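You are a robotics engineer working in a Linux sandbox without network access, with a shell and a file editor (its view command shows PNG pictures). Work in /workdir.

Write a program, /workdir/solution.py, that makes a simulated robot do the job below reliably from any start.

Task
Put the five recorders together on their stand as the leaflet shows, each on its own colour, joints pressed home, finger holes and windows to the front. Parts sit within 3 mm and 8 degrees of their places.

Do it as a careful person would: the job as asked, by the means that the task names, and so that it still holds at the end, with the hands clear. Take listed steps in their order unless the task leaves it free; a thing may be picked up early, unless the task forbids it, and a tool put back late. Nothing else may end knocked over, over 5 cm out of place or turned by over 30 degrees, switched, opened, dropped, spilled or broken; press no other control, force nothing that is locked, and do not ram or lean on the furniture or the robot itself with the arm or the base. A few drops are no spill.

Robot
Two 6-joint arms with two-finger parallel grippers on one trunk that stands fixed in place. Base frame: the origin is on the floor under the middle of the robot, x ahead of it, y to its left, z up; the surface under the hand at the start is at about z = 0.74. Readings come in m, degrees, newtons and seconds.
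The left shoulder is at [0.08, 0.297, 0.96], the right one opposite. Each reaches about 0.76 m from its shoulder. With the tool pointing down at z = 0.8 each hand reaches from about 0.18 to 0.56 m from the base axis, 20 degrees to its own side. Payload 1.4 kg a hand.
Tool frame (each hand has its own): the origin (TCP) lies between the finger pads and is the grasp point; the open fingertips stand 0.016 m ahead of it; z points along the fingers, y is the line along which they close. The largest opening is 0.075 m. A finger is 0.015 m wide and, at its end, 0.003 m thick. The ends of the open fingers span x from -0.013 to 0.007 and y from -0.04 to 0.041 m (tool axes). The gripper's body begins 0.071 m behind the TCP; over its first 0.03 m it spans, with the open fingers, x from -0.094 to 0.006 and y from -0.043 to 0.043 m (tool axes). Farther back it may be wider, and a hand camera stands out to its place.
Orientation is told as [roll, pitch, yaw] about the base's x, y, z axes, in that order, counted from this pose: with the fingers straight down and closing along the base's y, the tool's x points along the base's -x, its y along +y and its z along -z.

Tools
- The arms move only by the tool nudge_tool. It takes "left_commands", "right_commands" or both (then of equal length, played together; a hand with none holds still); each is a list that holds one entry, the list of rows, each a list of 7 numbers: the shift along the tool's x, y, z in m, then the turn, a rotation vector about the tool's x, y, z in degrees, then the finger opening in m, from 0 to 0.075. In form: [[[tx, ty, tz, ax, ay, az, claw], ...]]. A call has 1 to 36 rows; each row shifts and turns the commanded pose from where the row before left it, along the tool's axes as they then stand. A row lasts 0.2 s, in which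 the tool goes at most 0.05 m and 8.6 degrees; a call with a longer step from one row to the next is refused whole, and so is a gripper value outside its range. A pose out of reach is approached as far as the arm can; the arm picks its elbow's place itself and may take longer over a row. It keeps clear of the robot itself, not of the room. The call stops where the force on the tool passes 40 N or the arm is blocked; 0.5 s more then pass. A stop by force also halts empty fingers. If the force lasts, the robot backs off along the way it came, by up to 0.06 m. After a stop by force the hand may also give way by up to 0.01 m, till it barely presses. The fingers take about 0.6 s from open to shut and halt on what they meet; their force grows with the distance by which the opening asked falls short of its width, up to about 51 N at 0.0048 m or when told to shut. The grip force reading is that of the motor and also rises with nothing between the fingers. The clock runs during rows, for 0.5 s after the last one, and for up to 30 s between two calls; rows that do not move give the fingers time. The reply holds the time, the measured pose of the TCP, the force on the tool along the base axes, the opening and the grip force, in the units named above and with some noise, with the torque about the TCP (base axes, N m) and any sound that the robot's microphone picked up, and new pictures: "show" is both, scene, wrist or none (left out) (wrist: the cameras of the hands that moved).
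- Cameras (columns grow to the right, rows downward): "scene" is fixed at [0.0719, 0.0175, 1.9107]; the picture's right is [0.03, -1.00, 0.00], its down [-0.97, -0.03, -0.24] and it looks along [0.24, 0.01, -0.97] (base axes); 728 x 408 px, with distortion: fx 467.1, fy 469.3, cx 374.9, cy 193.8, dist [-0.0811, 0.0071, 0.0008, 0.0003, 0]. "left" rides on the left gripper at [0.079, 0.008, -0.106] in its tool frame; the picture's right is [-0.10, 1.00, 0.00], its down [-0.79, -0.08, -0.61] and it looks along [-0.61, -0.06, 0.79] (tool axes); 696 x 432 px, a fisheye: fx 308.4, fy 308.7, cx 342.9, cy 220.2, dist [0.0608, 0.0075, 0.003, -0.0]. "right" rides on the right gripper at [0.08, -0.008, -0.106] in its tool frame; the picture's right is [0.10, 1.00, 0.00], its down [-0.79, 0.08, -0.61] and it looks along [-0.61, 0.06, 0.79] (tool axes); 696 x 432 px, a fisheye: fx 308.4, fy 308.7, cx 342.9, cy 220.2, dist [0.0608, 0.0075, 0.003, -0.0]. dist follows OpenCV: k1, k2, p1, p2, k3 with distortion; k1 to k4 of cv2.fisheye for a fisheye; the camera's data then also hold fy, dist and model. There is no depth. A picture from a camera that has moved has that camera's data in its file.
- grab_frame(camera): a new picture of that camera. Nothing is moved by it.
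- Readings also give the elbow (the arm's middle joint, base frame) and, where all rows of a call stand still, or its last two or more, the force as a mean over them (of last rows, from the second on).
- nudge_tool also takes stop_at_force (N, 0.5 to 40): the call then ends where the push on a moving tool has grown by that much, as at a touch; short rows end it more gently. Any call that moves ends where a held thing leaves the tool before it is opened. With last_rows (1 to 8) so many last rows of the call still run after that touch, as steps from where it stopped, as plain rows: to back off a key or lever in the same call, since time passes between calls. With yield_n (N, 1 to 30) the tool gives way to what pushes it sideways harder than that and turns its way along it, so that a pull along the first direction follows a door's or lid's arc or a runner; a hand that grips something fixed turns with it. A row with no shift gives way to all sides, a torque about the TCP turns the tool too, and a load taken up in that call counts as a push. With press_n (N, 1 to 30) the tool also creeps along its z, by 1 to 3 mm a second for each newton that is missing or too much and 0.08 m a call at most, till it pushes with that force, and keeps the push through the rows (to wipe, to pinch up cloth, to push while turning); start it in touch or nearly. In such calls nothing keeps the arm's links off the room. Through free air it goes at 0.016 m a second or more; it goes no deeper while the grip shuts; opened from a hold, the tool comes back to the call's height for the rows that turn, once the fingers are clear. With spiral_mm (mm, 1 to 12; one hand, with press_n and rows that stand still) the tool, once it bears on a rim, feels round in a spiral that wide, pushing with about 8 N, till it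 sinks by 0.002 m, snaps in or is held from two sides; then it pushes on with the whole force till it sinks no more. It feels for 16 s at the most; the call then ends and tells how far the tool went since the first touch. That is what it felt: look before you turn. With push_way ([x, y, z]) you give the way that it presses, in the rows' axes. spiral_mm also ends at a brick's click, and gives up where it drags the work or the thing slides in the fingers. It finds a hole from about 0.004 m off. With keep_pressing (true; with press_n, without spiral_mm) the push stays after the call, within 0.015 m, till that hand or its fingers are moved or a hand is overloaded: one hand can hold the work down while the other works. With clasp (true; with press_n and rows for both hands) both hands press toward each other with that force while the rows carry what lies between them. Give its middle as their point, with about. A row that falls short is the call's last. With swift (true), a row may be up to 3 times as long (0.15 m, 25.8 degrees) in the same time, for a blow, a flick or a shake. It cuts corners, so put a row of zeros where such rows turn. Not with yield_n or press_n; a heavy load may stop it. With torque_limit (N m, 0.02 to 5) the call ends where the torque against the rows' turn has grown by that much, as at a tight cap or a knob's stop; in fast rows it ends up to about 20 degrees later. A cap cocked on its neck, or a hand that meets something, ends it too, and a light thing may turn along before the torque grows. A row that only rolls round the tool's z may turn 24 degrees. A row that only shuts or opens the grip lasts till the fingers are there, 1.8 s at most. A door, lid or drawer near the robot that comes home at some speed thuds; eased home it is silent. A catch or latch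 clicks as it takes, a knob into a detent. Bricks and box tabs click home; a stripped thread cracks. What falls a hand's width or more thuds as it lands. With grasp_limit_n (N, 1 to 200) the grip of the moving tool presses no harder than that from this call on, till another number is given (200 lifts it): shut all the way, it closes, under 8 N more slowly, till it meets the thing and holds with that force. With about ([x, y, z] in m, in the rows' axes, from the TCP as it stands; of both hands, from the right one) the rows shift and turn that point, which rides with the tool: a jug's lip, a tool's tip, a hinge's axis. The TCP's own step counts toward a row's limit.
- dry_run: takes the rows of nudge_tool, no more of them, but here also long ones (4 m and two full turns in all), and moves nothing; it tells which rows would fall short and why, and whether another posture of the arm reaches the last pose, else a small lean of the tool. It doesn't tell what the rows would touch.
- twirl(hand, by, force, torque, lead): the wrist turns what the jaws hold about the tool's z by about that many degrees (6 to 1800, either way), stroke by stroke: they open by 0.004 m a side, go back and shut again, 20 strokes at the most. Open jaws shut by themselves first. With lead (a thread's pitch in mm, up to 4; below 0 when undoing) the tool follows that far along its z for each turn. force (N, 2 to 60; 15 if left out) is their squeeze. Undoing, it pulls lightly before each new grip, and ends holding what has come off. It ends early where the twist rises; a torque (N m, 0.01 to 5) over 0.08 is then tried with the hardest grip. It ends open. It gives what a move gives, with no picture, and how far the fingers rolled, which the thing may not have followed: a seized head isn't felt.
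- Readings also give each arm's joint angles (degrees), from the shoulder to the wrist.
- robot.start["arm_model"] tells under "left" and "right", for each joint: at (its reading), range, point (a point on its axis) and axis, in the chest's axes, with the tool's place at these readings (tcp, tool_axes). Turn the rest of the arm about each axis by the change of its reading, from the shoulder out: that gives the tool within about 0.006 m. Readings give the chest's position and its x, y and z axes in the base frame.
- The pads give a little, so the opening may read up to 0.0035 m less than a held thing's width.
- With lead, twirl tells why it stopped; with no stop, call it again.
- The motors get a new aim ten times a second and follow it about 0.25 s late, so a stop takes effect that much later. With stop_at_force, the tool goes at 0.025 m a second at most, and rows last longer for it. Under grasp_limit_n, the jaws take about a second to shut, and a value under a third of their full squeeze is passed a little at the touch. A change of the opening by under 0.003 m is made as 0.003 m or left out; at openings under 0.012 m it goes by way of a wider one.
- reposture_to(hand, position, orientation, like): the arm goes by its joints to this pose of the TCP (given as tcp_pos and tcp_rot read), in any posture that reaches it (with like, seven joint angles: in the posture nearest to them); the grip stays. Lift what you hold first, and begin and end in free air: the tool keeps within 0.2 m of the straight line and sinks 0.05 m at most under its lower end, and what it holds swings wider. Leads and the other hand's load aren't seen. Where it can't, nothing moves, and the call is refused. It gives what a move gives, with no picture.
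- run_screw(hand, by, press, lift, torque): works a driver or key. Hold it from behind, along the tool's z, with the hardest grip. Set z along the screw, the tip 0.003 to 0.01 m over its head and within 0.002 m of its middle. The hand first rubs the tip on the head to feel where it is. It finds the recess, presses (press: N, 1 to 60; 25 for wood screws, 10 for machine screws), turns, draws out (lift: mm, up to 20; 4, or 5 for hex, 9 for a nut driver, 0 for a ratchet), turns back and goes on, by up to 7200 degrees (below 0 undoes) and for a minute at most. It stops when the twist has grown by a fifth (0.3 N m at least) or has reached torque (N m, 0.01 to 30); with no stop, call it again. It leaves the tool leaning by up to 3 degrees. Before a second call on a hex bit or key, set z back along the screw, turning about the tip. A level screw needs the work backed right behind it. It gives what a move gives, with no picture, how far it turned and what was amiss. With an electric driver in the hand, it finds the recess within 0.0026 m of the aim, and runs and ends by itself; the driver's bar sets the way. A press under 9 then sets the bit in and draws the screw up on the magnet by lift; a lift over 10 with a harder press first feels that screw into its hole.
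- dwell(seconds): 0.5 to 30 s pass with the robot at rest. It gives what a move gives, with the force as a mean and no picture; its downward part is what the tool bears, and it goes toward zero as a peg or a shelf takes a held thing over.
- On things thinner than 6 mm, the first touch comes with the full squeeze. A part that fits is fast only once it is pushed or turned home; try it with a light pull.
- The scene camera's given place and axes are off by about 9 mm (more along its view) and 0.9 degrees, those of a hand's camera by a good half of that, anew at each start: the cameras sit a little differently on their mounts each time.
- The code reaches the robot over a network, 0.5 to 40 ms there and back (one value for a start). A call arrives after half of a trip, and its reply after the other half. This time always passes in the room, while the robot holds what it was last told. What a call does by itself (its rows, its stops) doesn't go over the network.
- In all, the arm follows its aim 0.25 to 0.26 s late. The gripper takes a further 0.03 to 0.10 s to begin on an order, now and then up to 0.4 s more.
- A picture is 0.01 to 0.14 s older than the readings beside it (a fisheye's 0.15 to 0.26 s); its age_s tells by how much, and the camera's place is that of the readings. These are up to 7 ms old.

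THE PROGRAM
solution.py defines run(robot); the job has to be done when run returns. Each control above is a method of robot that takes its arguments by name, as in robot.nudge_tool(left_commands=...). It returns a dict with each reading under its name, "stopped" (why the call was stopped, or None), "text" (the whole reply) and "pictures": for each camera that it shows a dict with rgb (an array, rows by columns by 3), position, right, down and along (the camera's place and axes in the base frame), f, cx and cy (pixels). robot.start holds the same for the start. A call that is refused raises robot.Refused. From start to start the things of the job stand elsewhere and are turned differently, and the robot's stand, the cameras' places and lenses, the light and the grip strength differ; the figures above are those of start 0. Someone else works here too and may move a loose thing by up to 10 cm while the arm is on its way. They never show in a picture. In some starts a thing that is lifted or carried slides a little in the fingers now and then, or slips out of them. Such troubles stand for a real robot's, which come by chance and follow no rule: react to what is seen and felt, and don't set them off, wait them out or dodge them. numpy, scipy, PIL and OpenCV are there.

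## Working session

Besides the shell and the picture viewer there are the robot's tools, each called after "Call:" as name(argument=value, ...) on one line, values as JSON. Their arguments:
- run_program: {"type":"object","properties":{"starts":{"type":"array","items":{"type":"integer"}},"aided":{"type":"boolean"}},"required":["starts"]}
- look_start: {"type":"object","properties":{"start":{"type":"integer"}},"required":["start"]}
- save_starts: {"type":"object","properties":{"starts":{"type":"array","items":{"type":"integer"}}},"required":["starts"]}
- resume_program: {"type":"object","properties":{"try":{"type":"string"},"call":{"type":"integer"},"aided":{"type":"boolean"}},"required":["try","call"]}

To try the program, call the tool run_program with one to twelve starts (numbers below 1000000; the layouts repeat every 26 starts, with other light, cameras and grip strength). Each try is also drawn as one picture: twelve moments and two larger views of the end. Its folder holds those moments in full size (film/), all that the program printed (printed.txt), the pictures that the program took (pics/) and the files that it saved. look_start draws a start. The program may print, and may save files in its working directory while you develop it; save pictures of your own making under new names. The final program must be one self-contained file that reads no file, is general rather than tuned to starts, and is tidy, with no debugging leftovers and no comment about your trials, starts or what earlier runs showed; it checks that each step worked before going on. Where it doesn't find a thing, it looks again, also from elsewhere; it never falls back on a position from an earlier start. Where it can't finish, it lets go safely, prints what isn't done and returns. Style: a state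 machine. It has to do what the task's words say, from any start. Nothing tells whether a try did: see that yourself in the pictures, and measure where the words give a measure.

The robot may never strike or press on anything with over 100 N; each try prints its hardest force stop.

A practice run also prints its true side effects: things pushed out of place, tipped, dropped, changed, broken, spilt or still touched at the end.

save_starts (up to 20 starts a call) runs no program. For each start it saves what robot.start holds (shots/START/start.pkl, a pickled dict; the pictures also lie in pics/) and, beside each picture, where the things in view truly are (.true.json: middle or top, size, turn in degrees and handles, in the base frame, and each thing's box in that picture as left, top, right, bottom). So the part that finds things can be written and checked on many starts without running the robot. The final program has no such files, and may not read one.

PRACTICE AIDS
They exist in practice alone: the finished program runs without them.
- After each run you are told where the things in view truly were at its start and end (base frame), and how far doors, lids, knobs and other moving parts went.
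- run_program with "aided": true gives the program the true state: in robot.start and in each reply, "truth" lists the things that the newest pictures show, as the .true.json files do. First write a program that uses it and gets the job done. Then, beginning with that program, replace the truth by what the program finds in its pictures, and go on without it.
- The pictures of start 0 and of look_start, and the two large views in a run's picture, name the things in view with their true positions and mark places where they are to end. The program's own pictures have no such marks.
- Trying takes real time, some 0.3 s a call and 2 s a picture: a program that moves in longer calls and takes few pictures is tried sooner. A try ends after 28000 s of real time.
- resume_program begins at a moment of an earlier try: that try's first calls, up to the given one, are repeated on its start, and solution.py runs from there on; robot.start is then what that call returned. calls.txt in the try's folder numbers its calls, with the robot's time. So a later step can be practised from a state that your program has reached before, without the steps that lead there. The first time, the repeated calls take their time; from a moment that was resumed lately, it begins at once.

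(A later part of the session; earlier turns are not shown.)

```bash
cd /workdir; cat dev/l1.sh; cat dev/harness.py; grep -n "" runs/038_start47/log.txt | wc -l; cat runs/038_start47/printed.txt | tail -5
```

```text
# one-line compact log: l1.sh RUN from to [exclude-regex]
awk -v a=$2 -v b=$3 '$1>=a && $1<=b' /workdir/runs/$1/log.txt | grep -v -E "SELECT|FORESEE| PLAN|trim|push|${4:-xxxx}" | sed -E 's/(\]) \[(body|foot|seat) \[[^]]*\] [^]]*\]$/\1/; s/\[(head|body|foot) \[ *[-0-9]+ +[-0-9]+ +[-0-9]+\] /[/g; s/([A-Z]) (red|cream|brown|blue|green) (head|body|foot)/\1/; s/\[ +/[/g; s/\. / /g; s/ +\]/]/g' | tr -s ' ' | awk '{n=$1; if(n==p) $1=""; p=n; printf "%s;",$0}'; echo


# ================= development harness =================
import pickle, io, os, time, hashlib, weakref, traceback, sys
np.set_printoptions(suppress=True, linewidth=250, precision=1)
RESUME = None; STOP = lambda job, state: False; PREP = lambda job, state: state
_ids = {}
import zlib
_SH = {}
def shape_of(k):
    if k not in _SH: _SH[k] = Shape(*k)
    return _SH[k]
class _P(pickle.Pickler):
    def persistent_id(s, o):
        if isinstance(o, type) and globals().get(o.__name__) is o and o.__module__ == __name__: return ('c', o.__name__)
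        if isinstance(o, Spy): return ('r', 0)
        if isinstance(o, Shape): return ('s', min(((k, m) for k in KINDS for m in (False, True)), key=lambda k: abs(shape_of(k).length - o.length) + abs(shape_of(k).radius - o.radius)))
        if isinstance(o, np.ndarray) and o.size > 200000 and o.ndim == 3:
            if id(o) not in _ids or _ids[id(o)][0]() is not o:
                h = os.path.basename(STORE) + '/' + hashlib.md5(o.tobytes()).hexdigest()[:12]; _ids[id(o)] = (weakref.ref(o), h); os.makedirs(STORE, exist_ok=True)
                cv2.imwrite(f'/workdir/store/{h}.jpg', o[..., ::-1], [cv2.IMWRITE_JPEG_QUALITY, 98, cv2.IMWRITE_JPEG_SAMPLING_FACTOR, cv2.IMWRITE_JPEG_SAMPLING_FACTOR_444])
            return ('j', _ids[id(o)][1])
STORE = '/workdir/store/' + time.strftime('%d%H')
View.__getstate__ = lambda s: {k: v for k, v in s.__dict__.items() if k != 'free'}
Scene.__getstate__ = lambda s: dict(s.__dict__, table_spots=s.table_spots.round(4).astype(np.float32))
def _lazy(s, k):
    if k != 'free': raise AttributeError(k)
    tools = s.tools; s.place(s.pose); s.tools = tools; return s.free
View.__getattr__ = _lazy
class _U(pickle.Unpickler):
    def persistent_load(s, p):
        return globals()[p[1]] if p[0] == 'c' else None if p[0] in 'ra' else shape_of(p[1]) if p[0] == 's' else cv2.imread(f'/workdir/store/{p[1]}.jpg')[..., ::-1].copy()
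def dumps(o):
    b = io.BytesIO(); _P(b).dump(o); return zlib.compress(b.getvalue(), 1)
def loads(b): return _U(io.BytesIO(zlib.decompress(b) if b[0] == 0x78 else b)).load()
def records(run, name='states'):
    f = open(f'/workdir/runs/{run}/{name}.pkl', 'rb')
    while True:
        try: yield pickle.load(f)
        except Exception: return
def load_state(run, call):
    n, name, b = [r for r in records(run) if r[0] == call or call == r[1] or call is None][0 if call is not None else -1]
    return n, name, loads(b)
def log(*a):
    if SPY: print(SPY[0].n, *a, file=SPY[0].file, flush=True)
    elif LOUD: print(*a)
SPY = []; LOUD = []
class Spy:
    def __init__(s, robot):
        s.robot, s.n, s.start, s.Refused, s.truth = robot, 0, robot.start, robot.Refused, {}
        s.file = open('log.txt', 'w'); SPY.append(s); s.wait = 0
    def __getattr__(s, name):
        def call(**kw):
            t = time.time()
            try: rep = getattr(s.robot, name)(**kw)
            except s.robot.Refused as e: log('REFUSED', name, str(e)[:200]); raise
            s.n += 1; s.wait += time.time() - t; s.rep = rep
            for t in rep.pop('truth', None) or []: s.truth[t['name'].replace(' recorder', '')] = dict(t, n=s.n)
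            odd = [(k[:90], v) for k, v in rep.items() if v is not None and not k.startswith(('left_', 'right_', 'chest', 'text', 'pict', 'clock', 'stops so')) and 'allow' not in k]
            if odd: log('  reply', odd)
            pickle.dump((s.n, name, {k: v for k, v in rep.items() if k not in ('pictures', 'text')}, s.truth, [k for k in kw if 'comm' in k]), open('calls.pkl', 'ab'))
            return rep
        return call
def told(part):
    t = SPY[0].truth.get(str(part))
    return '' if not t or t['n'] < SPY[0].n else f"[{part.kind} {np.multiply(t['centre'], 1e3).round().astype(int)} y{(t['yaw'] + 90 + 180) % 360 - 180:.0f} t{t['tilt']:.0f}]"
_step, _look = Job.step, Rig.look
def look(s, *arms):
    views = _look(s, *arms)
    pickle.dump((SPY[0].n, SPY[0].state, dumps((SPY[0].job, views)), SPY[0].truth), open('looks.pkl', 'ab')); return views
def step(job, state):
    spy = SPY[0]; spy.state = state.__name__
    pickle.dump((spy.n, state.__name__, dumps(job)), open('states.pkl', 'ab'))
    part = getattr(job, 'part', None)
    log(state.__name__.upper(), part, *([told(part), told(job.scene.mate(part))] if part else []))
    if STOP(job, state.__name__) or os.path.exists('/workdir/STOP'): return None
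    return _step(job, state)
def run(robot):
    cv2.setNumThreads(1); Job.step, Rig.look = step, look
    spy = Spy(robot); t = time.time()
    if RESUME and robot.start["clock"] > 1:
        spy.n, name, job = load_state(*RESUME); job.rig.robot = spy; state = getattr(job, name)
    else: job = Job(spy); state = PREP(job, job.calibrate)
    spy.job = job
    import builtins; globals()['print'] = lambda *a, **k: builtins.print(*a, **k) if k else log('PRINT', *a)
    try: job.run(state)
    except Exception: log(traceback.format_exc()); builtins.print(traceback.format_exc()[-150:])
    builtins.print('calls', spy.n, 'real', int(time.time() - t), 'wait', int(spy.wait), 'cpu', int(time.process_time()), 'MB', __import__('resource').getrusage(0).ru_maxrss >> 10)
def mm(v): return (np.asarray(v) * 1e3).round(1)
def tell(m):
    p = m.part; g = m.grasp; lean = np.degrees(np.arctan2(-g[2, 0], -g[2, 2])); sk = np.degrees(np.arcsin(g[2, 1])); ro = np.degrees(np.arcsin((p.pose @ g)[2, 1]))
    return m.arm.side[0].upper() + f'{lean:.0f}/{g[2,3]/p.shape.length:.2f}' + (f'(sk{sk:.0f},ro{ro:.0f},sh{np.hypot(*g[:2,3])*1e3:.0f})' if abs(sk) > 5 or abs(ro) > 8 else '') + ('!' if m.last else 's' if m.target.mate else 't' if m.target.pose[2, 2] > .9 else 'l') + f' c{m.cost:.1f}'
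def hook(owner, name, after):
    f = getattr(owner, name) if owner else globals()[name]
    def g(*a, **k):
        t = time.process_time(); r = f(*a, **k); after(r, time.process_time() - t, *a); return r
    setattr(owner, name, g) if owner else globals().update({name: g})
hook(Planner, 'plan', lambda r, t, *a: log('  plan', r and tell(r), f'{t:.1f}s'))
hook(Room, 'route', lambda r, t, *a: (not r or t > 1) and log('  route', r and len(r), f'{t:.1f}s'))
hook(Rig, 'jaws', lambda r, t, s, arm, w: w or log('  width', mm(arm.width)))
hook(Rig, 'trim', lambda r, t, s, arm, tip, goal: log('  trim', mm(arm.landing(tip, goal[2])[0] - goal)[:2], 'h', mm(carry(arm.tool, tip)[2] - goal[2])))
hook(Rig, 'push', lambda r, t, s, arm, tool, F, *a: log('  push', F, 'drift', mm((arm.tool - tool)[:3, 3]), told(SPY[0].job.part), told(SPY[0].job.move.target.mate)))
_fit, _face = fit, face
def fit(slacks, views, others=(), reach=0.004):
    who = sys._getframe(1).f_code.co_name; who = sys._getframe(2).f_code.co_name if who == 'glimpse' else who; old = [p.pose for p in slacks]; r = _fit(slacks, views, others, reach)
    if who == 'sight' or who == 'gauge' and (reach < .005 or r[0] > sys._getframe(1).f_locals['enough']) or who == 'gone' and r[0] < .35:
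        log('  ' + who, *[f'{p if who == "gone" else p.kind} {s:.2f} d{mm(p.point(0) - o[:3, 3])} r{distance(p.pose, o)[1] / DEG:.1f}' for p, s, o in zip(slacks, r, old)])
    return r
def face(part, views, others, *a, **k):
    old = part.pose; r = _face(part, views, others, *a, **k)
    if part.kind != 'seat' and sys._getframe(1).f_code.co_name != 'survey': log('  face', part.kind, 'seen' if r else 'kept' if part.faced else 'guess', f'{yaw(inverse(old) @ part.pose) / DEG:+.0f} ->{wrap(yaw(part.pose) - np.pi) / DEG:.1f}', SPY and told(part))
    return r
def by_colour(*colours):
    def prep(job, state):
        job.agenda = [([job.scene.parts[c, k]], job.plan) for c in colours for k in KINDS[1:]]; return state
    return prep
def let_fall(plan):
    """plan: {(part name, state name)}: the harness opens the fingers there once, to practise the recovery."""
    for name in {s for _, s in plan}:
        def wrapped(job, f=getattr(Job, name), name=name):
            if (str(job.part), name) in plan and job.part.holder:
                plan.remove((str(job.part), name)); log('PRINT let fall', job.part, name)
                job.rig.jaws(job.move.arm, .05); job.rig.jaws(job.move.arm, 0.); raise Hitch('the held thing left the tool')
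            return f(job)
        wrapped.__name__ = name; setattr(Job, name, wrapped)
918
calls 759 real 2076 wait 1819 cpu 110 MB 283
```

```bash
cd /workdir; sh dev/l1.sh 038_start47 385 485; echo; tail -8 runs/038_start47/log.txt; ls runs/038_start47 runs/038_start47/film
```

```text
386 gauge body 0.35 d[0.3 0.3 0] r0.2 foot 0.49 d[-0.1 -0.4 -0.1] r0.1; face body seen -0 ->0.7; face foot kept -0 ->0.7; INSERT;389 MATCH ;391 face body seen +0 ->1.0 ; face foot kept -0 ->0.7;392 RELEASE ;394 CHECK ;395 sight body 0.49 d[0.6 1.3 1] r0.2; face body seen -1 ->0.3; plan R65/0.85! c0.3 0.1s; APPROACH;397 sight foot 0.58 d[-0.1 1.2 0] r0.1; gone red head 0.19 d[0.3 0.2 0.6] r0.7; gone red head 0.20 d[1.1 -0 0.9] r1.2; face foot guess -87 ->-86.2; LOCATE;408 face head seen -1 ->-160.6 ; plan R65/0.85! c0.3 0.1s; APPROACH;410 sight foot 0.56 d[0.6 -0 -0] r0.1; face foot seen +84 ->-2.4; plan R30/0.52! c0.0 0.3s; APPROACH;412 sight body 0.52 d[-0.9 -1.5 1] r0.1; face body kept +0 ->0.3; GRASP;415 width 17.6; TWIST;416 MATCH ;419 face body seen -1 ->-3.3 ; face foot seen +1 ->-1.5; PRESS;426 reply [('heard', 'snap')];427 RELEASE ;429 CHECK ;430 sight body 0.50 d[-0.5 -0.2 1.3] r0.2; face body kept +0 ->-2.6; face foot kept +0 ->-1.5; INSPECT;433 sight body 0.66 d[0.1 1.4 0.2] r0.2; face body seen +1 ->-1.5; face foot seen -1 ->-2.8; plan R-90/0.55l c6.0 2.3s; APPROACH;436 sight head 0.57 d[-0.6 -0.8 0.2] r0.1; face head kept -0 ->-160.7; GRASP;439 width 21.6; LIFT;441 gauge head 0.47 d[1.5 0.3 0.5] r0.4; TRANSPORT;442 SET_DOWN ;443 gauge head 0.50 d[0.4 -0.1 -0] r0.4;445 RELEASE ;447 CHECK ;448 sight head 0.58 d[0.3 -0.9 -0.4] r0.5; face head seen +4 ->-179.7; plan L75/0.39! c2.3 1.2s; APPROACH;451 sight head 0.67 d[0.2 1.9 0.1] r0.2; face head seen -1 ->-180.0; GRASP;454 width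 21.6; LIFT;456 gauge head 0.52 d[0.1 0.1 0.8] r0.7; TRANSPORT;458 ALIGN ;460 gauge head 0.45 d[1.6 1.2 0.4] r0.8 body 0.61 d[0.8 0.1 0.2] r0.1; face body kept -0 ->-0.6; face foot kept +0 ->-0.5;469 gauge head 0.44 d[-0 0.1 -0.1] r0.1 body 0.66 d[0.2 0.2 0] r0.1; face body seen -1 ->-1.3; face foot kept +0 ->-0.5; INSERT;471 gauge head 0.45 d[0.3 0.1 0.1] r0.3 body 0.71 d[-0.3 0.1 -0] r0.5; face body seen +1 ->-0.5; face foot kept +0 ->-1.3; PRESS;476 reply [('heard', 'snap')];477 RELEASE ;479 CHECK ;480 sight head 0.61 d[-1.4 -0.1 1.7] r0.5; face head seen -1 ->-0.4; face body seen -2 ->-2.0; face foot kept +0 ->-0.3; plan L-100/0.72l c6.3 1.6s; APPROACH;482 sight head 0.51 d[-0.7 0.6 -0.3] r0.4; face head kept +0 ->45.6; GRASP;485 width 29.6; LIFT;

755 INSPECT green head  
758   sight head 0.55 d[-1.1 -1.1  0.6] r0.1
758   face head seen +0 ->-2.5 
758   face body seen -0 ->-1.9 
758   face foot kept +0 ->-3.0 
758 SELECT green head  
758 FINISH green head  
759 REPORT green head  
runs/038_start47:
calls.pkl
calls.txt
film
film.png
log.txt
looks.pkl
pics
printed.txt
solution.py
states.pkl

runs/038_start47/film:
00_0s.png
01_40s.png
02_119s.png
03_173s.png
04_278s.png
05_388s.png
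06_600s.png
07_829s.png
08_1034s.png
09_1210s.png
10_1490s.png
11_1738s.png
```

```bash
cd /workdir; sh dev/l1.sh 038_start50 498 546; echo;  sh dev/l1.sh 038_start50 660 730
```

```text
498 CHECK ;499 sight head 0.42 d[2.3 2.1 0.7] r0.3; sight head 0.57 d[-2.6 4.7 5.8] r1.0; face head seen -4 ->-4.4; face body seen -2 ->-2.2; face foot kept -0 ->1.1; plan R60/0.27! c0.0 0.2s; APPROACH;502 sight head 0.45 d[2.3 -2.1 -0.9] r0.4; face head seen +5 ->0.3; face body kept -178 ->179.8; face foot kept -0 ->-2.2; plan L55/0.39t c3.2 1.0s; APPROACH;505 sight head 0.24 d[-2.3 0.4 -0.1] r0.4; sight head 0.65 d[12.3 -8.4 3.6] r0.5; face head kept -0 ->-1.7; plan L55/0.56(sk0,ro-10,sh2)t c3.2 0.9s; APPROACH;507 sight head 0.63 d[-4.1 4.5 0.6] r0.5; face head kept -0 ->-1.2; plan L55/0.39t c2.9 1.0s; APPROACH;509 sight head 0.25 d[1.4 1.5 -0.3] r1.0; sight head 0.66 d[6.5 -6.5 0.1] r0.5; face head kept -0 ->-1.7; plan L55/0.56(sk0,ro-10,sh2)t c3.1 0.9s; APPROACH;511 sight head 0.19 d[1.7 0.5 -0.4] r1.4; sight head 0.65 d[-6.4 6.5 0.1] r0.5; face head kept -0 ->-1.2; plan L55/0.39t c2.9 1.0s; APPROACH;513 sight head 0.23 d[-0.7 0.6 -0.1] r1.4; sight head 0.66 d[6.4 -6.5 0] r0.6; face head kept -0 ->-1.7; plan L55/0.56(sk0,ro-10,sh2)t c3.1 0.9s; APPROACH;515 sight head 0.19 d[3.1 1.5 -0.3] r1.0; sight head 0.65 d[-6.8 6.6 -0.2] r0.5; face head kept -0 ->-1.2; plan L55/0.39t c2.9 1.0s; APPROACH;517 sight head 0.23 d[0.3 -0 -0.1] r0.3; sight head 0.65 d[6.6 -6.2 0.4] r0.5; face head kept -0 ->-1.6; plan L55/0.39(sk0,ro-10,sh2)t c3.0 0.9s; APPROACH;519 sight head 0.23 d[-1.8 5.2 0.5] r1.6; sight head 0.65 d[-7.1 5.8 0.1] r0.5; face head kept -0 ->-1.2; plan L55/0.39t c2.8 1.0s; APPROACH;521 sight head 0.27 d[1.9 -4.5 -0.2] r0.3; sight head 0.66 d[7 -4.9 -0.5] r0.5; face head kept -0 ->-1.6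; plan L55/0.39(sk0,ro-10,sh2)t c3.1 1.0s; APPROACH;523 sight head 0.25 d[-2.2 4.5 0.3] r1.4; sight head 0.64 d[-7.2 4.9 0.2] r0.4; face head kept -0 ->-1.2; plan L55/0.39t c2.9 1.0s; APPROACH;525 sight head 0.27 d[1.5 -4.5 0.1] r0.5; sight head 0.65 d[7.3 -4.9 -0.1] r0.6; face head kept -0 ->-1.7; plan L55/0.56(sk0,ro-10,sh2)t c3.1 1.0s; APPROACH;527 sight head 0.30 d[-2 4.9 0.4] r0.4; sight head 0.66 d[-5.9 5.4 0] r0.6; face head kept -0 ->-1.1; plan L55/0.39t c2.9 1.0s; APPROACH;529 sight head 0.24 d[0.5 0.9 -0] r0.1; sight head 0.65 d[6.8 -6.7 0.1] r0.7; face head kept -0 ->-1.8; plan L55/0.39(sk0,ro-10,sh2)t c3.1 0.9s; APPROACH;531 sight head 0.22 d[1.6 2 -0.2] r0.3; sight head 0.63 d[-7.4 6.2 0.2] r0.7; face head kept -0 ->-1.1; plan L55/0.39t c2.8 1.0s; APPROACH;533 sight head 0.22 d[1 -1.6 0.6] r0.6; sight head 0.65 d[7.2 -5.5 0.2] r0.5; face head kept -0 ->-1.6; plan L55/0.39(sk0,ro-10,sh2)t c3.0 0.9s; APPROACH;535 sight head 0.23 d[0.1 4.4 0.4] r1.3; sight head 0.64 d[-7.7 5.8 -0.2] r0.4; face head kept -0 ->-1.2; plan L55/0.39t c2.8 1.0s; APPROACH;537 sight head 0.27 d[-0.3 -4.7 -0.3] r0.8; sight head 0.65 d[6.6 -5.2 -0.5] r0.6; face head kept -0 ->-1.7; plan L55/0.56(sk0,ro-10,sh2)t c3.1 1.0s; APPROACH;539 sight head 0.27 d[-1.7 4.8 0.3] r0.8; sight head 0.65 d[-5.9 5.4 0.3] r0.6; face head kept -0 ->-1.2; plan L55/0.39t c2.9 1.0s; APPROACH;541 sight head 0.23 d[0.7 0.9 -0.1] r0.5; sight head 0.65 d[6.2 -6.3 -0.1] r0.6; face head kept -0 ->-1.7; plan L55/0.39(sk0,ro-10,sh2)t c3.1 1.0s; APPROACH;543 sight head 0.23 d[2.8 2.1 -0.6] r0.7; sight head 0.64 d[-7.1 5.9 0.2] r0.5; face head kept -0 ->-1.3; plan L-45/0.56t c3.5 0.8s; APPROACH;545 sight head 0.51 d[-0.4 -0.4 -2.6] r0.5; face head kept -0 ->123.0; GRASP;

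661 sight head 0.51 d[-0.6 0 -0.3] r0.1; face head seen +1 ->3.4; face body seen +1 ->2.6; face foot kept +0 ->3.3; plan R60/0.27! c0.0 0.2s; APPROACH;663 sight head 0.53 d[-1.8 1 2.4] r0.1; face head seen -1 ->-4.2; face body seen -2 ->-3.0; face foot kept -0 ->0.7; GRASP;666 width 25.4; TWIST;667 RELEASE ;669 CHECK ;670 sight head 0.46 d[-5 2.1 2.3] r0.2; face head seen -0 ->-0.6; face body seen -1 ->0.0; face foot kept +0 ->2.9; plan L55/0.39t c3.0 1.1s; APPROACH;673 sight head 0.19 d[0.4 -1.1 -0.3] r0.5; sight head 0.65 d[7.2 -6.3 -0] r0.6; face head kept -0 ->-1.8; plan L55/0.39(sk0,ro-10,sh2)t c3.2 1.2s; APPROACH;675 sight head 0.23 d[0.3 2.6 -0.4] r1.2; sight head 0.65 d[-7 6.2 -0.1] r0.6; face head kept -0 ->-1.2; plan L55/0.39t c3.0 1.2s; APPROACH;677 sight head 0.28 d[1.4 -4.6 0.2] r0.0; sight head 0.64 d[7.5 -5 0.3] r0.3; face head kept -0 ->-1.4; plan L55/0.39(sk0,ro-10,sh2)t c3.1 1.2s; APPROACH;679 sight head 0.24 d[-1 4.6 0.3] r1.6; sight head 0.63 d[-7.4 5.2 0] r0.2; face head kept -0 ->-1.2; plan L55/0.39t c3.0 1.2s; APPROACH;681 sight head 0.21 d[1.2 -1.2 -0.6] r0.4; sight head 0.64 d[7.2 -5.8 0] r0.5; face head kept -0 ->-1.8; plan L55/0.39(sk0,ro-10,sh2)t c3.2 1.1s; APPROACH;683 sight head 0.22 d[1.6 2.7 -0.5] r0.1; sight head 0.65 d[-7.4 6 0.3] r0.6; face head kept -0 ->-1.2; plan L55/0.39t c2.9 1.1s; APPROACH;685 sight head 0.29 d[1.2 -4.3 -0] r0.2; sight head 0.64 d[6.6 -4.7 0.6] r0.3; face head kept -0 ->-1.4; plan L55/0.39(sk0,ro-10,sh2)t c3.2 1.1s; APPROACH;687 sight head 0.24 d[0.3 5.6 0.6] r0.7; sight head 0.63 d[-7.4 6.1 2.1] r0.3; face head kept -0 ->-1.2; plan L65/0.56t c3.0 1.1s; APPROACH;689 sight head 0.23 d[-0.6 3.8 -0.1] r1.0; sight head 0.52 d[5.6 -3.3 6.9] r0.7; gone brown head 0.28 d[2.5 6.5 -0.3] r1.8; face head kept -0 ->-1.8; plan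 L70/0.73(sk0,ro-9,sh3)t c3.3 0.9s; APPROACH;691 sight head 0.21 d[1.4 8.4 0] r0.8; sight head 0.43 d[-8.5 16.6 1.2] r1.2; gone brown head 0.28 d[1 16.2 0.3] r0.6; gone brown head 0.30 d[1.3 17.8 0] r1.6; face head kept -0 ->-1.1; plan L-65/0.83(sk0,ro39,sh9)t c4.3 1.8s; APPROACH;693 sight head 0.17 d[1.8 16.5 0.4] r0.6; sight head 0.24 d[4.7 13.1 1.2] r5.2; gone brown head 0.17 d[1.8 16.5 0.4] r0.6; gone brown head 0.24 d[4.7 13.1 1.2] r5.2; LOCATE;703 face head seen +0 ->-1.1 ; plan L55/0.35t c3.5 2.2s; APPROACH;705 sight head 0.23 d[1.4 1.3 -0.3] r0.8; sight head 0.63 d[8.8 -5.8 7] r0.3; face head kept -0 ->-1.3; plan L55/0.40(sk0,ro-10,sh3)t c3.2 1.2s; APPROACH;707 sight head 0.22 d[1.1 3.3 -1] r3.0; sight head 0.64 d[-6.1 6.2 0.4] r0.2; face head kept -0 ->-1.2; plan L55/0.39t c2.9 1.2s; APPROACH;709 sight head 0.23 d[0.2 0.9 -0.2] r0.6; sight head 0.65 d[7.9 -6.8 0] r0.4; face head kept -0 ->-1.6; plan L55/0.39(sk0,ro-10,sh2)t c3.2 1.1s; APPROACH;711 sight head 0.20 d[2.2 2.4 -0.2] r0.4; sight head 0.63 d[-7.5 5.8 0.1] r0.3; face head kept -0 ->-1.3; plan L55/0.39t c2.9 1.2s; APPROACH;713 sight head 0.20 d[0.7 -0.1 -0.2] r0.9; sight head 0.65 d[7.2 -6 -0.1] r0.5; face head kept -0 ->-1.7; plan L55/0.39(sk0,ro-10,sh2)t c3.2 1.1s; APPROACH;715 sight head 0.20 d[2.1 2 0] r0.2; sight head 0.64 d[-7.1 5.9 0] r0.6; face head kept -0 ->-1.1; plan L55/0.39t c2.9 1.1s; APPROACH;717 sight head 0.21 d[0.2 0 0] r0.4; sight head 0.65 d[6.8 -6.3 -0.2] r0.5; face head kept -0 ->-1.7; plan L55/0.39(sk0,ro-10,sh2)t c3.2 1.1s; APPROACH;719 sight head 0.21 d[4.9 -0.8 -0.5] r3.6; sight head 0.65 d[-7.1 7.5 0.1] r0.6; face head kept -0 ->-1.0; plan L55/0.39t c2.9 1.1s; APPROACH;721 sight head 0.22 d[-1 0.2 0.4] r0.9; sight head 0.64 d[6.8 -6.1 -0.3] r0.5; face head kept -0 ->-1.6; FINISH;722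 REPORT ; PRINT Not done: the brown head is not in its place;
```

View /workdir/runs/038_start47/film/11_1738s.png

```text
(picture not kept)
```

```bash
cd /workdir; cat src/60_plan.py src/70_pilot.py
```

```text
# ------------------------------------------------------------------ planning

TURNS = np.arange(36) * 10 * DEG
LEANS = np.r_[-140:-70:10, -70:-45:5, -45:30:15, 30:80:5, 80:141:10] * DEG
GRIP_SHARES = {"foot": (0.85,), "body": (0.52, 0.66, 0.8), "head": (0.27, 0.38, 0.55, 0.72)}
STOPOVER = {"foot": 0.0, "body": 0.6, "head": np.inf}             # cost of letting go of a part on its mate
STANDOFF = 0.055                                                  # from where the hand looks before it takes hold
HEADROOM = 0.02                                                   # over the height at which a part comes free
PRESS = 30.0                                                      # N that a posture must be able to give
BLIND = 6.0                                                       # cost of joining a head whose window is not sure
AWKWARD = 1.15                                                    # cost from which a loose part is hard to take
LEAST_GAP = np.select([ARM_RADII < 0.0035, ARM_GROUPS < 2, ARM_GROUPS < 5], [0.0, 0.002, 0.003], 0.008)


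@dataclass(eq=False)
class Station:
    """Where a part can be set down."""
    pose: np.ndarray
    cost: float = 0.0                 # of using it as a stop on the way
    depth: float = 0.0                # how far the part sinks onto a peg or into a joint
    mate: Part = None
    graze: float = 0.0                # by how much the least gaps may be cut


@dataclass(eq=False)
class Move:
    """One spell in one hand."""
    part: Part
    arm: Arm
    grasp: np.ndarray                 # the tool's pose in the part's axes
    opening: float
    source: Station
    target: Station
    last: bool                        # whether it leaves the part in its place, facing front
    cost: float                       # of this and all later moves of the part


def grasps_of(part, shares, leans, skews, shorts):
    """Tool poses in a part's axes: so far up it, leaning along it, askew to it and short of its axis."""
    share, lean, skew, short = np.array(list(itertools.product(shares, leans, skews, shorts))).T
    axes = turn(0, skew) @ hand_axes(0.0, lean)
    tools = frame(np.outer(share * part.shape.length, Z), axes) @ frame(np.outer(-short, Z))
    bulk = HAND[HAND_SIDE == 0]
    return tools[(part.solid.distance(carry(part.pose @ tools, bulk[:, :3])) - bulk[:, 3]).min(1) > 0.004]


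class Planner:
    """Finds the cheapest chain of grasps that brings a part to its place."""

    def __init__(self, scene, arms, part, shunned=(), to_come=()):
        self.scene, self.arms, self.part, self.shunned = scene, arms, part, shunned
        self.rooms = [Room(scene, arm, without=[part]) for arm in arms]
        self.later_rooms = [Room(scene, arm, without=[part], to_come=to_come) for arm in arms]
        mate = scene.mate(part)
        stopover = 0.0 if part.joined else STOPOVER[part.kind]
        self.goal = Station(scene.due_pose(part), stopover, mate.shape.length - mate.shape.nest, mate)
        peg = scene.fixtures.get(f"peg of the {part}")
        on_peg = peg is not None and peg.distance(part.point(0)) < 0.005
        self.source = Station(part.pose, depth=self.goal.depth if scene.seated(part) else BOARD_PEG * on_peg)
        short = 0.0 if part.upright else max(0.0185 - part.point(0.6)[2] + part.bottom, 0.0)
        self.use(grasps_of(part, GRIP_SHARES[part.kind], LEANS, [0.0], [short]))

    def use(self, tools):
        """Takes these grasps, each in all turns round the part, as those to choose from."""
        self.grasps = frame(rotation=turn(2, TURNS)) @ tools[:, None]
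        self.heights, self.leans = tools[:, 2, 3], np.arctan2(-tools[:, 2, 0], -tools[:, 2, 2])
        self.skews, self.shorts = np.abs(tools[:, 2, 1]), np.linalg.norm(tools[:, :2, 3], axis=1)
        self.openings = 2 * self.part.shape.radius + np.minimum(0.024 - 2 * self.shorts, 0.018) + 0.035 * self.skews

    def costs(self, station, rooms):
        """What speaks against each grasp, for each arm, with the part at a station."""
        tools, costs = station.pose @ self.grasps, []
        for room in rooms:
            cost = np.where((tools[..., 2, 2] < 0.2) & (np.abs(tools[..., 2, 1]) < 0.7), 0.0, np.inf)
            for poses, least in [(tools, LEAST_GAP), (tools @ frame(-STANDOFF / 2 * Z), LEAST_GAP),
                                 (tools @ frame(-STANDOFF * Z), LEAST_GAP + 0.004),
                                 (frame((station.depth + HEADROOM) * Z) @ tools, LEAST_GAP + 0.002)]:
                able = np.nonzero(np.isfinite(cost))
                angles = room.arm.solve(poses[able])
                more = room.cost(angles, self.openings[able[0]], least - station.graze, least + 0.014)
                cost[able] = np.maximum(cost[able], more)
            able = np.nonzero(np.isfinite(cost))
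            if len(able[0]) and PLATE.distance(station.pose[:3, 3]) < 0.25:
                cost[able] += self.plate_cost(room.arm, station, tools[able])
            if len(able[0]) and station.mate and not self.part.joined:
                cost[able] += self.joining_cost(room.arm, station, tools[able], self.leans[able[0]])
            for arm, tool in self.shunned:
                unlike = (((tools - tool) * [1, 1, 1, 12]) ** 2).sum((-1, -2))
                cost += 0.7 * np.exp(-unlike / 0.3) * (arm is room.arm)
            costs.append(cost)
        return np.array(costs) + self.wobble(station)[:, None]

    def wobble(self, station):
        """A cost for grasps that hold the part unsteadily or show little of it to the camera."""
        cost = self.skews + 4 * self.skews ** 2 + 100 * np.maximum(self.shorts - 0.005, 0)
        if station.pose[2, 2] < 0.9:
            return 0.5 * cost + 0.3 * np.abs(self.heights / self.part.shape.length - 0.45)
        cost += 0.4 * (self.leans < 0) + 0.3 * (self.leans < 20 * DEG) + np.where(self.skews > 0.2, 9, 0)
        if self.part.kind == "head":
            to_ring = 0.7 * self.part.shape.length - self.heights
            on_ring = to_ring * (np.sin(self.leans) - 0.9 * np.cos(self.leans)) < 0.019
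            cost += (on_ring & (self.leans > 0) | (to_ring < 0.01)) * (0.8 if station.mate else 0.1)
        return cost

    def plate_cost(self, arm, station, tools):
        """A cost for poses in which the base plate hides the part, or from which the robot holds back.

        It reckons with open fingers, at the place that its motors tell.
        """
        eyes = carry(tools @ frame(-STANDOFF * Z), arm.mount[:3, 3])
        balls = carry(frame(arm.shoulder) @ inverse(arm.base), arm.balls(arm.solve(tools) - arm.offset, WIDEST))
        gaps = (PLATE.distance(balls) - ARM_RADII - 0.008 * (ARM_GROUPS < 2)).min(-1)
        hidden = ~over_plate(eyes, carry(station.pose, 0.3 * self.part.shape.length * Z))
        return np.maximum(1 - gaps / 0.012, 0) ** 2 + 1.5 * hidden

    def joining_cost(self, arm, station, tools, leans):
        """A cost for postures in which the part's lower end is hard to see, to steer or to press."""
        angles = arm.solve(tools)
        rates = arm.rates(angles, np.broadcast_to(station.pose[:3, 3], (len(angles), 3)))
        cost = shortfall(np.linalg.svd(rates[..., [1, 3, 4]])[1][:, -1], 0.025, 0.1)
        beyond = carry(inverse(tools @ arm.mount), station.pose[:3, 3] - 0.02 * Z)
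        cost += 0.6 * (np.abs(fisheye(beyond, arm.lens)[:, 1] - 100) > 92)
        if self.part.kind != "foot":
            cost += shortfall(joint_margin(arm.aim_to_push(angles, -PRESS * Z)), 2 * DEG, 8 * DEG)
            cost += 0.5 * np.sin(leans) ** 4
        return cost

    def table_stations(self):
        """Free places on the table on which the part can stand, and those on which it can lie."""
        part, spots = self.part, self.scene.table_spots
        solids = [solid for solid in self.rooms[0].solids if solid is not self.scene.fixtures["table"]]
        clear = np.min([solid.distance(spots + z * Z) for solid in solids for z in (0.012, 0.06)], axis=0)
        handy = np.min([np.abs(np.linalg.norm((spots - arm.shoulder)[:, :2], axis=1) - 0.38) for arm in self.arms], 0)
        merit = np.minimum(clear, 0.11) - 0.2 * handy - 0.06 * np.linalg.norm(spots - part.point(0.5), axis=1)
        merit[clear < 0.04] = -np.inf
        standing, lying = [], []
        while np.isfinite(merit.max()) and len(standing) < 9:
            best = merit.argmax()
            cost = 1.5 * (part.kind == "body") + shortfall(clear[best], 0.03, 0.07)
            standing.append(Station(frame(spots[best]), cost + 0.1))
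            if abs(part.pose[2, 2]) < 0.4 and clear[best] > part.shape.length / 2 + 0.015 and len(lying) < 24:
                level = turn(0, np.pi / 2) @ turn(2, np.arctan2(part.pose[2, 0], part.pose[2, 1]))
                middles = frame(spots[best] + part.shape.radius * Z, turn(2, AROUND[::6]) @ level)
                lying += [Station(pose, 0.3) for pose in middles @ frame(-part.shape.length / 2 * Z)]
            merit[np.linalg.norm(spots - spots[best], axis=1) < 0.09] = -np.inf
        return standing, lying

    def add_makeshift_grasps(self):
        """Adds the best of the shallow and skewed grasps that will do to bring a part nearer."""
        part, usual, leans = self.part, self.grasps[:, 0], np.r_[35:66:5, 115:146:5] * DEG
        if part.upright:
            self.use(grasps_of(part, GRIP_SHARES[part.kind], np.arange(50, 80, 2) * DEG, [0.0], (0.005, 0.009)))
        else:
            self.use(grasps_of(part, (0.13, 0.3, 0.5, 0.62, 0.72, 0.8), np.r_[leans, -leans],
                               np.arange(-30, 31, 15) * DEG, (0.002, 0.006, 0.01)))
        if self.costs(self.source, self.rooms).min() > 1.5 * AWKWARD:
            self.source.graze = 0.002
        ranks = np.argsort(self.costs(self.source, self.rooms).min((0, 2)))
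        self.use(np.concatenate([usual, self.grasps[ranks[:12], 0]]))

    def taking(self):
        """What speaks against each grasp as the first one."""
        if self.part.holder:
            self.use(np.concatenate([self.grasps[:, 0], inverse(self.part.place)[None]]))
            cost = np.full((len(self.arms),) + self.grasps.shape[:2], np.inf)
            cost[self.arms.index(self.part.holder), -1, 0] = 0
            return cost
        if not self.scene.seated(self.part) and self.costs(self.source, self.rooms).min() > AWKWARD:
            self.add_makeshift_grasps()
        return self.costs(self.source, self.rooms)

    def plan(self, to_table=False):
        """The first move of the cheapest chain, or None."""
        taking = self.taking()
        costs = {self.goal: self.costs(self.goal, self.later_rooms)}
        if self.part.upright and not self.part.holder and not self.scene.seated(self.part):
            costs[self.source] = self.costs(self.source, self.later_rooms)
        move = self.search(taking, costs, to_table)
        if np.isfinite(taking.min()) and not self.part.joined and not self.scene.cover(self.part):
            for stations, enough in zip(self.table_stations(), (2.2, 6.0)):
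                if move.cost > enough:
                    costs.update({station: self.costs(station, self.later_rooms) for station in stations})
                    move = self.search(taking, costs, to_table)
        return move if np.isfinite(move.cost) else None

    def plan_to_let_go(self):
        """A move that only brings the held part down on the table, as nearly flat or upright as may be."""
        part, arm, opening = self.part, self.part.holder, self.openings[0]
        spots = np.array([station.pose[:3, 3] for station in self.table_stations()[0]])
        axes = hand_axes(*DICE.uniform([-2, 0, -2], [2, 1.5, 2], (500, 3)).T) @ part.place[:3, :3]
        lows = (part.shape.rings @ axes[:, 2].T).min((0, 1))
        poses = frame(spots[:, None] - np.c_[axes[:, :2, 2] * part.shape.length / 2, lows], axes).reshape(-1, 4, 4)
        cost = 10 * np.abs(np.sin(2 * np.arccos(poses[:, 2, 2]))) + 10 * (poses[:, 2, 2] < -0.5)
        for back in (0, STANDOFF):
            angles = arm.solve(poses @ inverse(part.place) @ frame(-back * Z))
            cost += self.rooms[self.arms.index(arm)].cost(angles, opening, LEAST_GAP, AMPLE)
        return Move(part, arm, inverse(part.place), opening, self.source, Station(poses[cost.argmin()]), False, np.inf)

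    def blindness(self, pose):
        """A cost for taking a head to its goal from a pose in which its window is hard to see, or may roll away."""
        if self.part.kind != "head" or self.part.joined:
            return 0.0
        return max(pose[0, 0], 0) if pose[2, 2] > 0.9 else BLIND

    def search(self, taking, costs, to_table):
        """Works back from the goal to what it costs to finish from each grasp; picks the first move by that."""
        part, last = self.part, costs[self.goal]
        stops = [(replace(station, pose=station.pose @ frame(rotation=turn(2, angle))), np.roll(cost, -step, -1))
                 for station, cost in costs.items() if np.isfinite(cost.min() + station.cost)
                 for step, angle in enumerate(TURNS if station.pose[2, 2] > 0.9 else [0.0])]
        options = []
        for _ in range(3):
            onward = np.min([cost for _, cost in options], axis=0, initial=np.inf)
            rests = [(cost + np.minimum(onward, last + self.blindness(stop.pose))).min() for stop, cost in stops]
            options = [(stop, cost + stop.cost + 1 + rest) for (stop, cost), rest in zip(stops, rests)]
        options.append((self.goal, last + BLIND * (part.kind == "head" and not (part.sure or part.joined))))
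        options = [(stop, taking + cost + (np.inf if to_table and stop.mate else 0)) for stop, cost in options]
        target, cost = min(options, key=lambda option: option[1].min())
        side, row, step = np.unravel_index(cost.argmin(), cost.shape)
        return Move(part, self.arms[side], self.grasps[row, step], self.openings[row], self.source, target,
                    target is self.goal, cost.min())


# ------------------------------------------------------------ getting around

PARK = (0.25, 0.56, 1.06, 30, 35, 0)


class Pilot:
    """Takes the arms from place to place, clear of everything known."""

    def __init__(self, rig, scene):
        self.rig, self.scene = rig, scene
        self.unknown = []                                         # room in which a missing part may be
        self.last = None                                          # the arm that moved last

    def room(self, arm, wariness=WARINESS):
        return Room(self.scene, arm, self.rig.other(arm), to_come=self.unknown, wariness=wariness)

    def go(self, arm, angles, opening):
        """Tells whether the arm has got to these joint angles."""
        within_reach = joint_margin(angles - arm.offset) > 2 * DEG
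        for wariness in WARINESS * np.arange(1, 4):
            route = within_reach and self.room(arm, wariness).route(angles, max(opening, arm.width))
            if not route:
                break
            arm.opening, self.last = opening, arm
            with suppress(Baulk):
                self.rig.glide({arm: route})
                return True
        return False

    def park(self, *arms):
        for arm in sorted(arms, key=lambda arm: arm is not self.last):
            if np.abs(arm.angles - arm.posture(*PARK)).max() > 3 * DEG and not self.go(arm, arm.posture(*PARK), AJAR):
                raise Hitch(f"the {arm.side} arm has no free way back")

    def reach(self, arm, tool, opening):
        """Brings a hand to a pose, with the other one out of the way."""
        self.park(self.rig.other(arm))
        if not self.go(arm, arm.solve(tool), opening):
            raise Hitch("there is no free way there")

    def post(self, arms, points, distance, appeal, parts):
        """Brings the camera of one of these arms to where it sees some points of some parts; returns that arm."""
        others = [other for other in self.scene.known if other not in parts]
        found = [each for arm in arms
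                 for each in self.room(arm, 1.5 * WARINESS).vantages(np.array(points), distance, appeal, others)]
        for _, arm, angles in sorted(found, key=lambda each: each[0]):
            if self.go(arm, angles, AJAR):
                return arm
        raise Hitch("there is no place to look from")

    def confront(self, arms, parts):
        """Posts a camera in front of the holes or windows of some parts."""
        points = [carry(part.pose, [part.shape.radius, 0, height + 0.005 * side]) for part in parts
                  for height in part.shape.marks[[0, len(part.shape.marks) // 2], 0] for side in (-1, 1)]
        return self.post(arms, points, 0.16, lambda ways: 5 * ways @ parts[0].pose[:3, 0], parts)

    def look_round(self, middle):
        """Views of a stretch of the table from three sides."""
        points, views = middle + 0.03 * Z + 0.1 * turn(2, AROUND[::6])[..., 0], []

        def appeal(ways):
            return 2 * ways[:, 2] - sum(3 * np.maximum(ways @ unit(view.eye - middle), 0) ** 6 for view in views)

        for _ in range(3):
            arm = self.post(self.rig.arms, points, 0.3, appeal, [])
            views += self.rig.look(arm)
            self.park(arm)
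        return views
```

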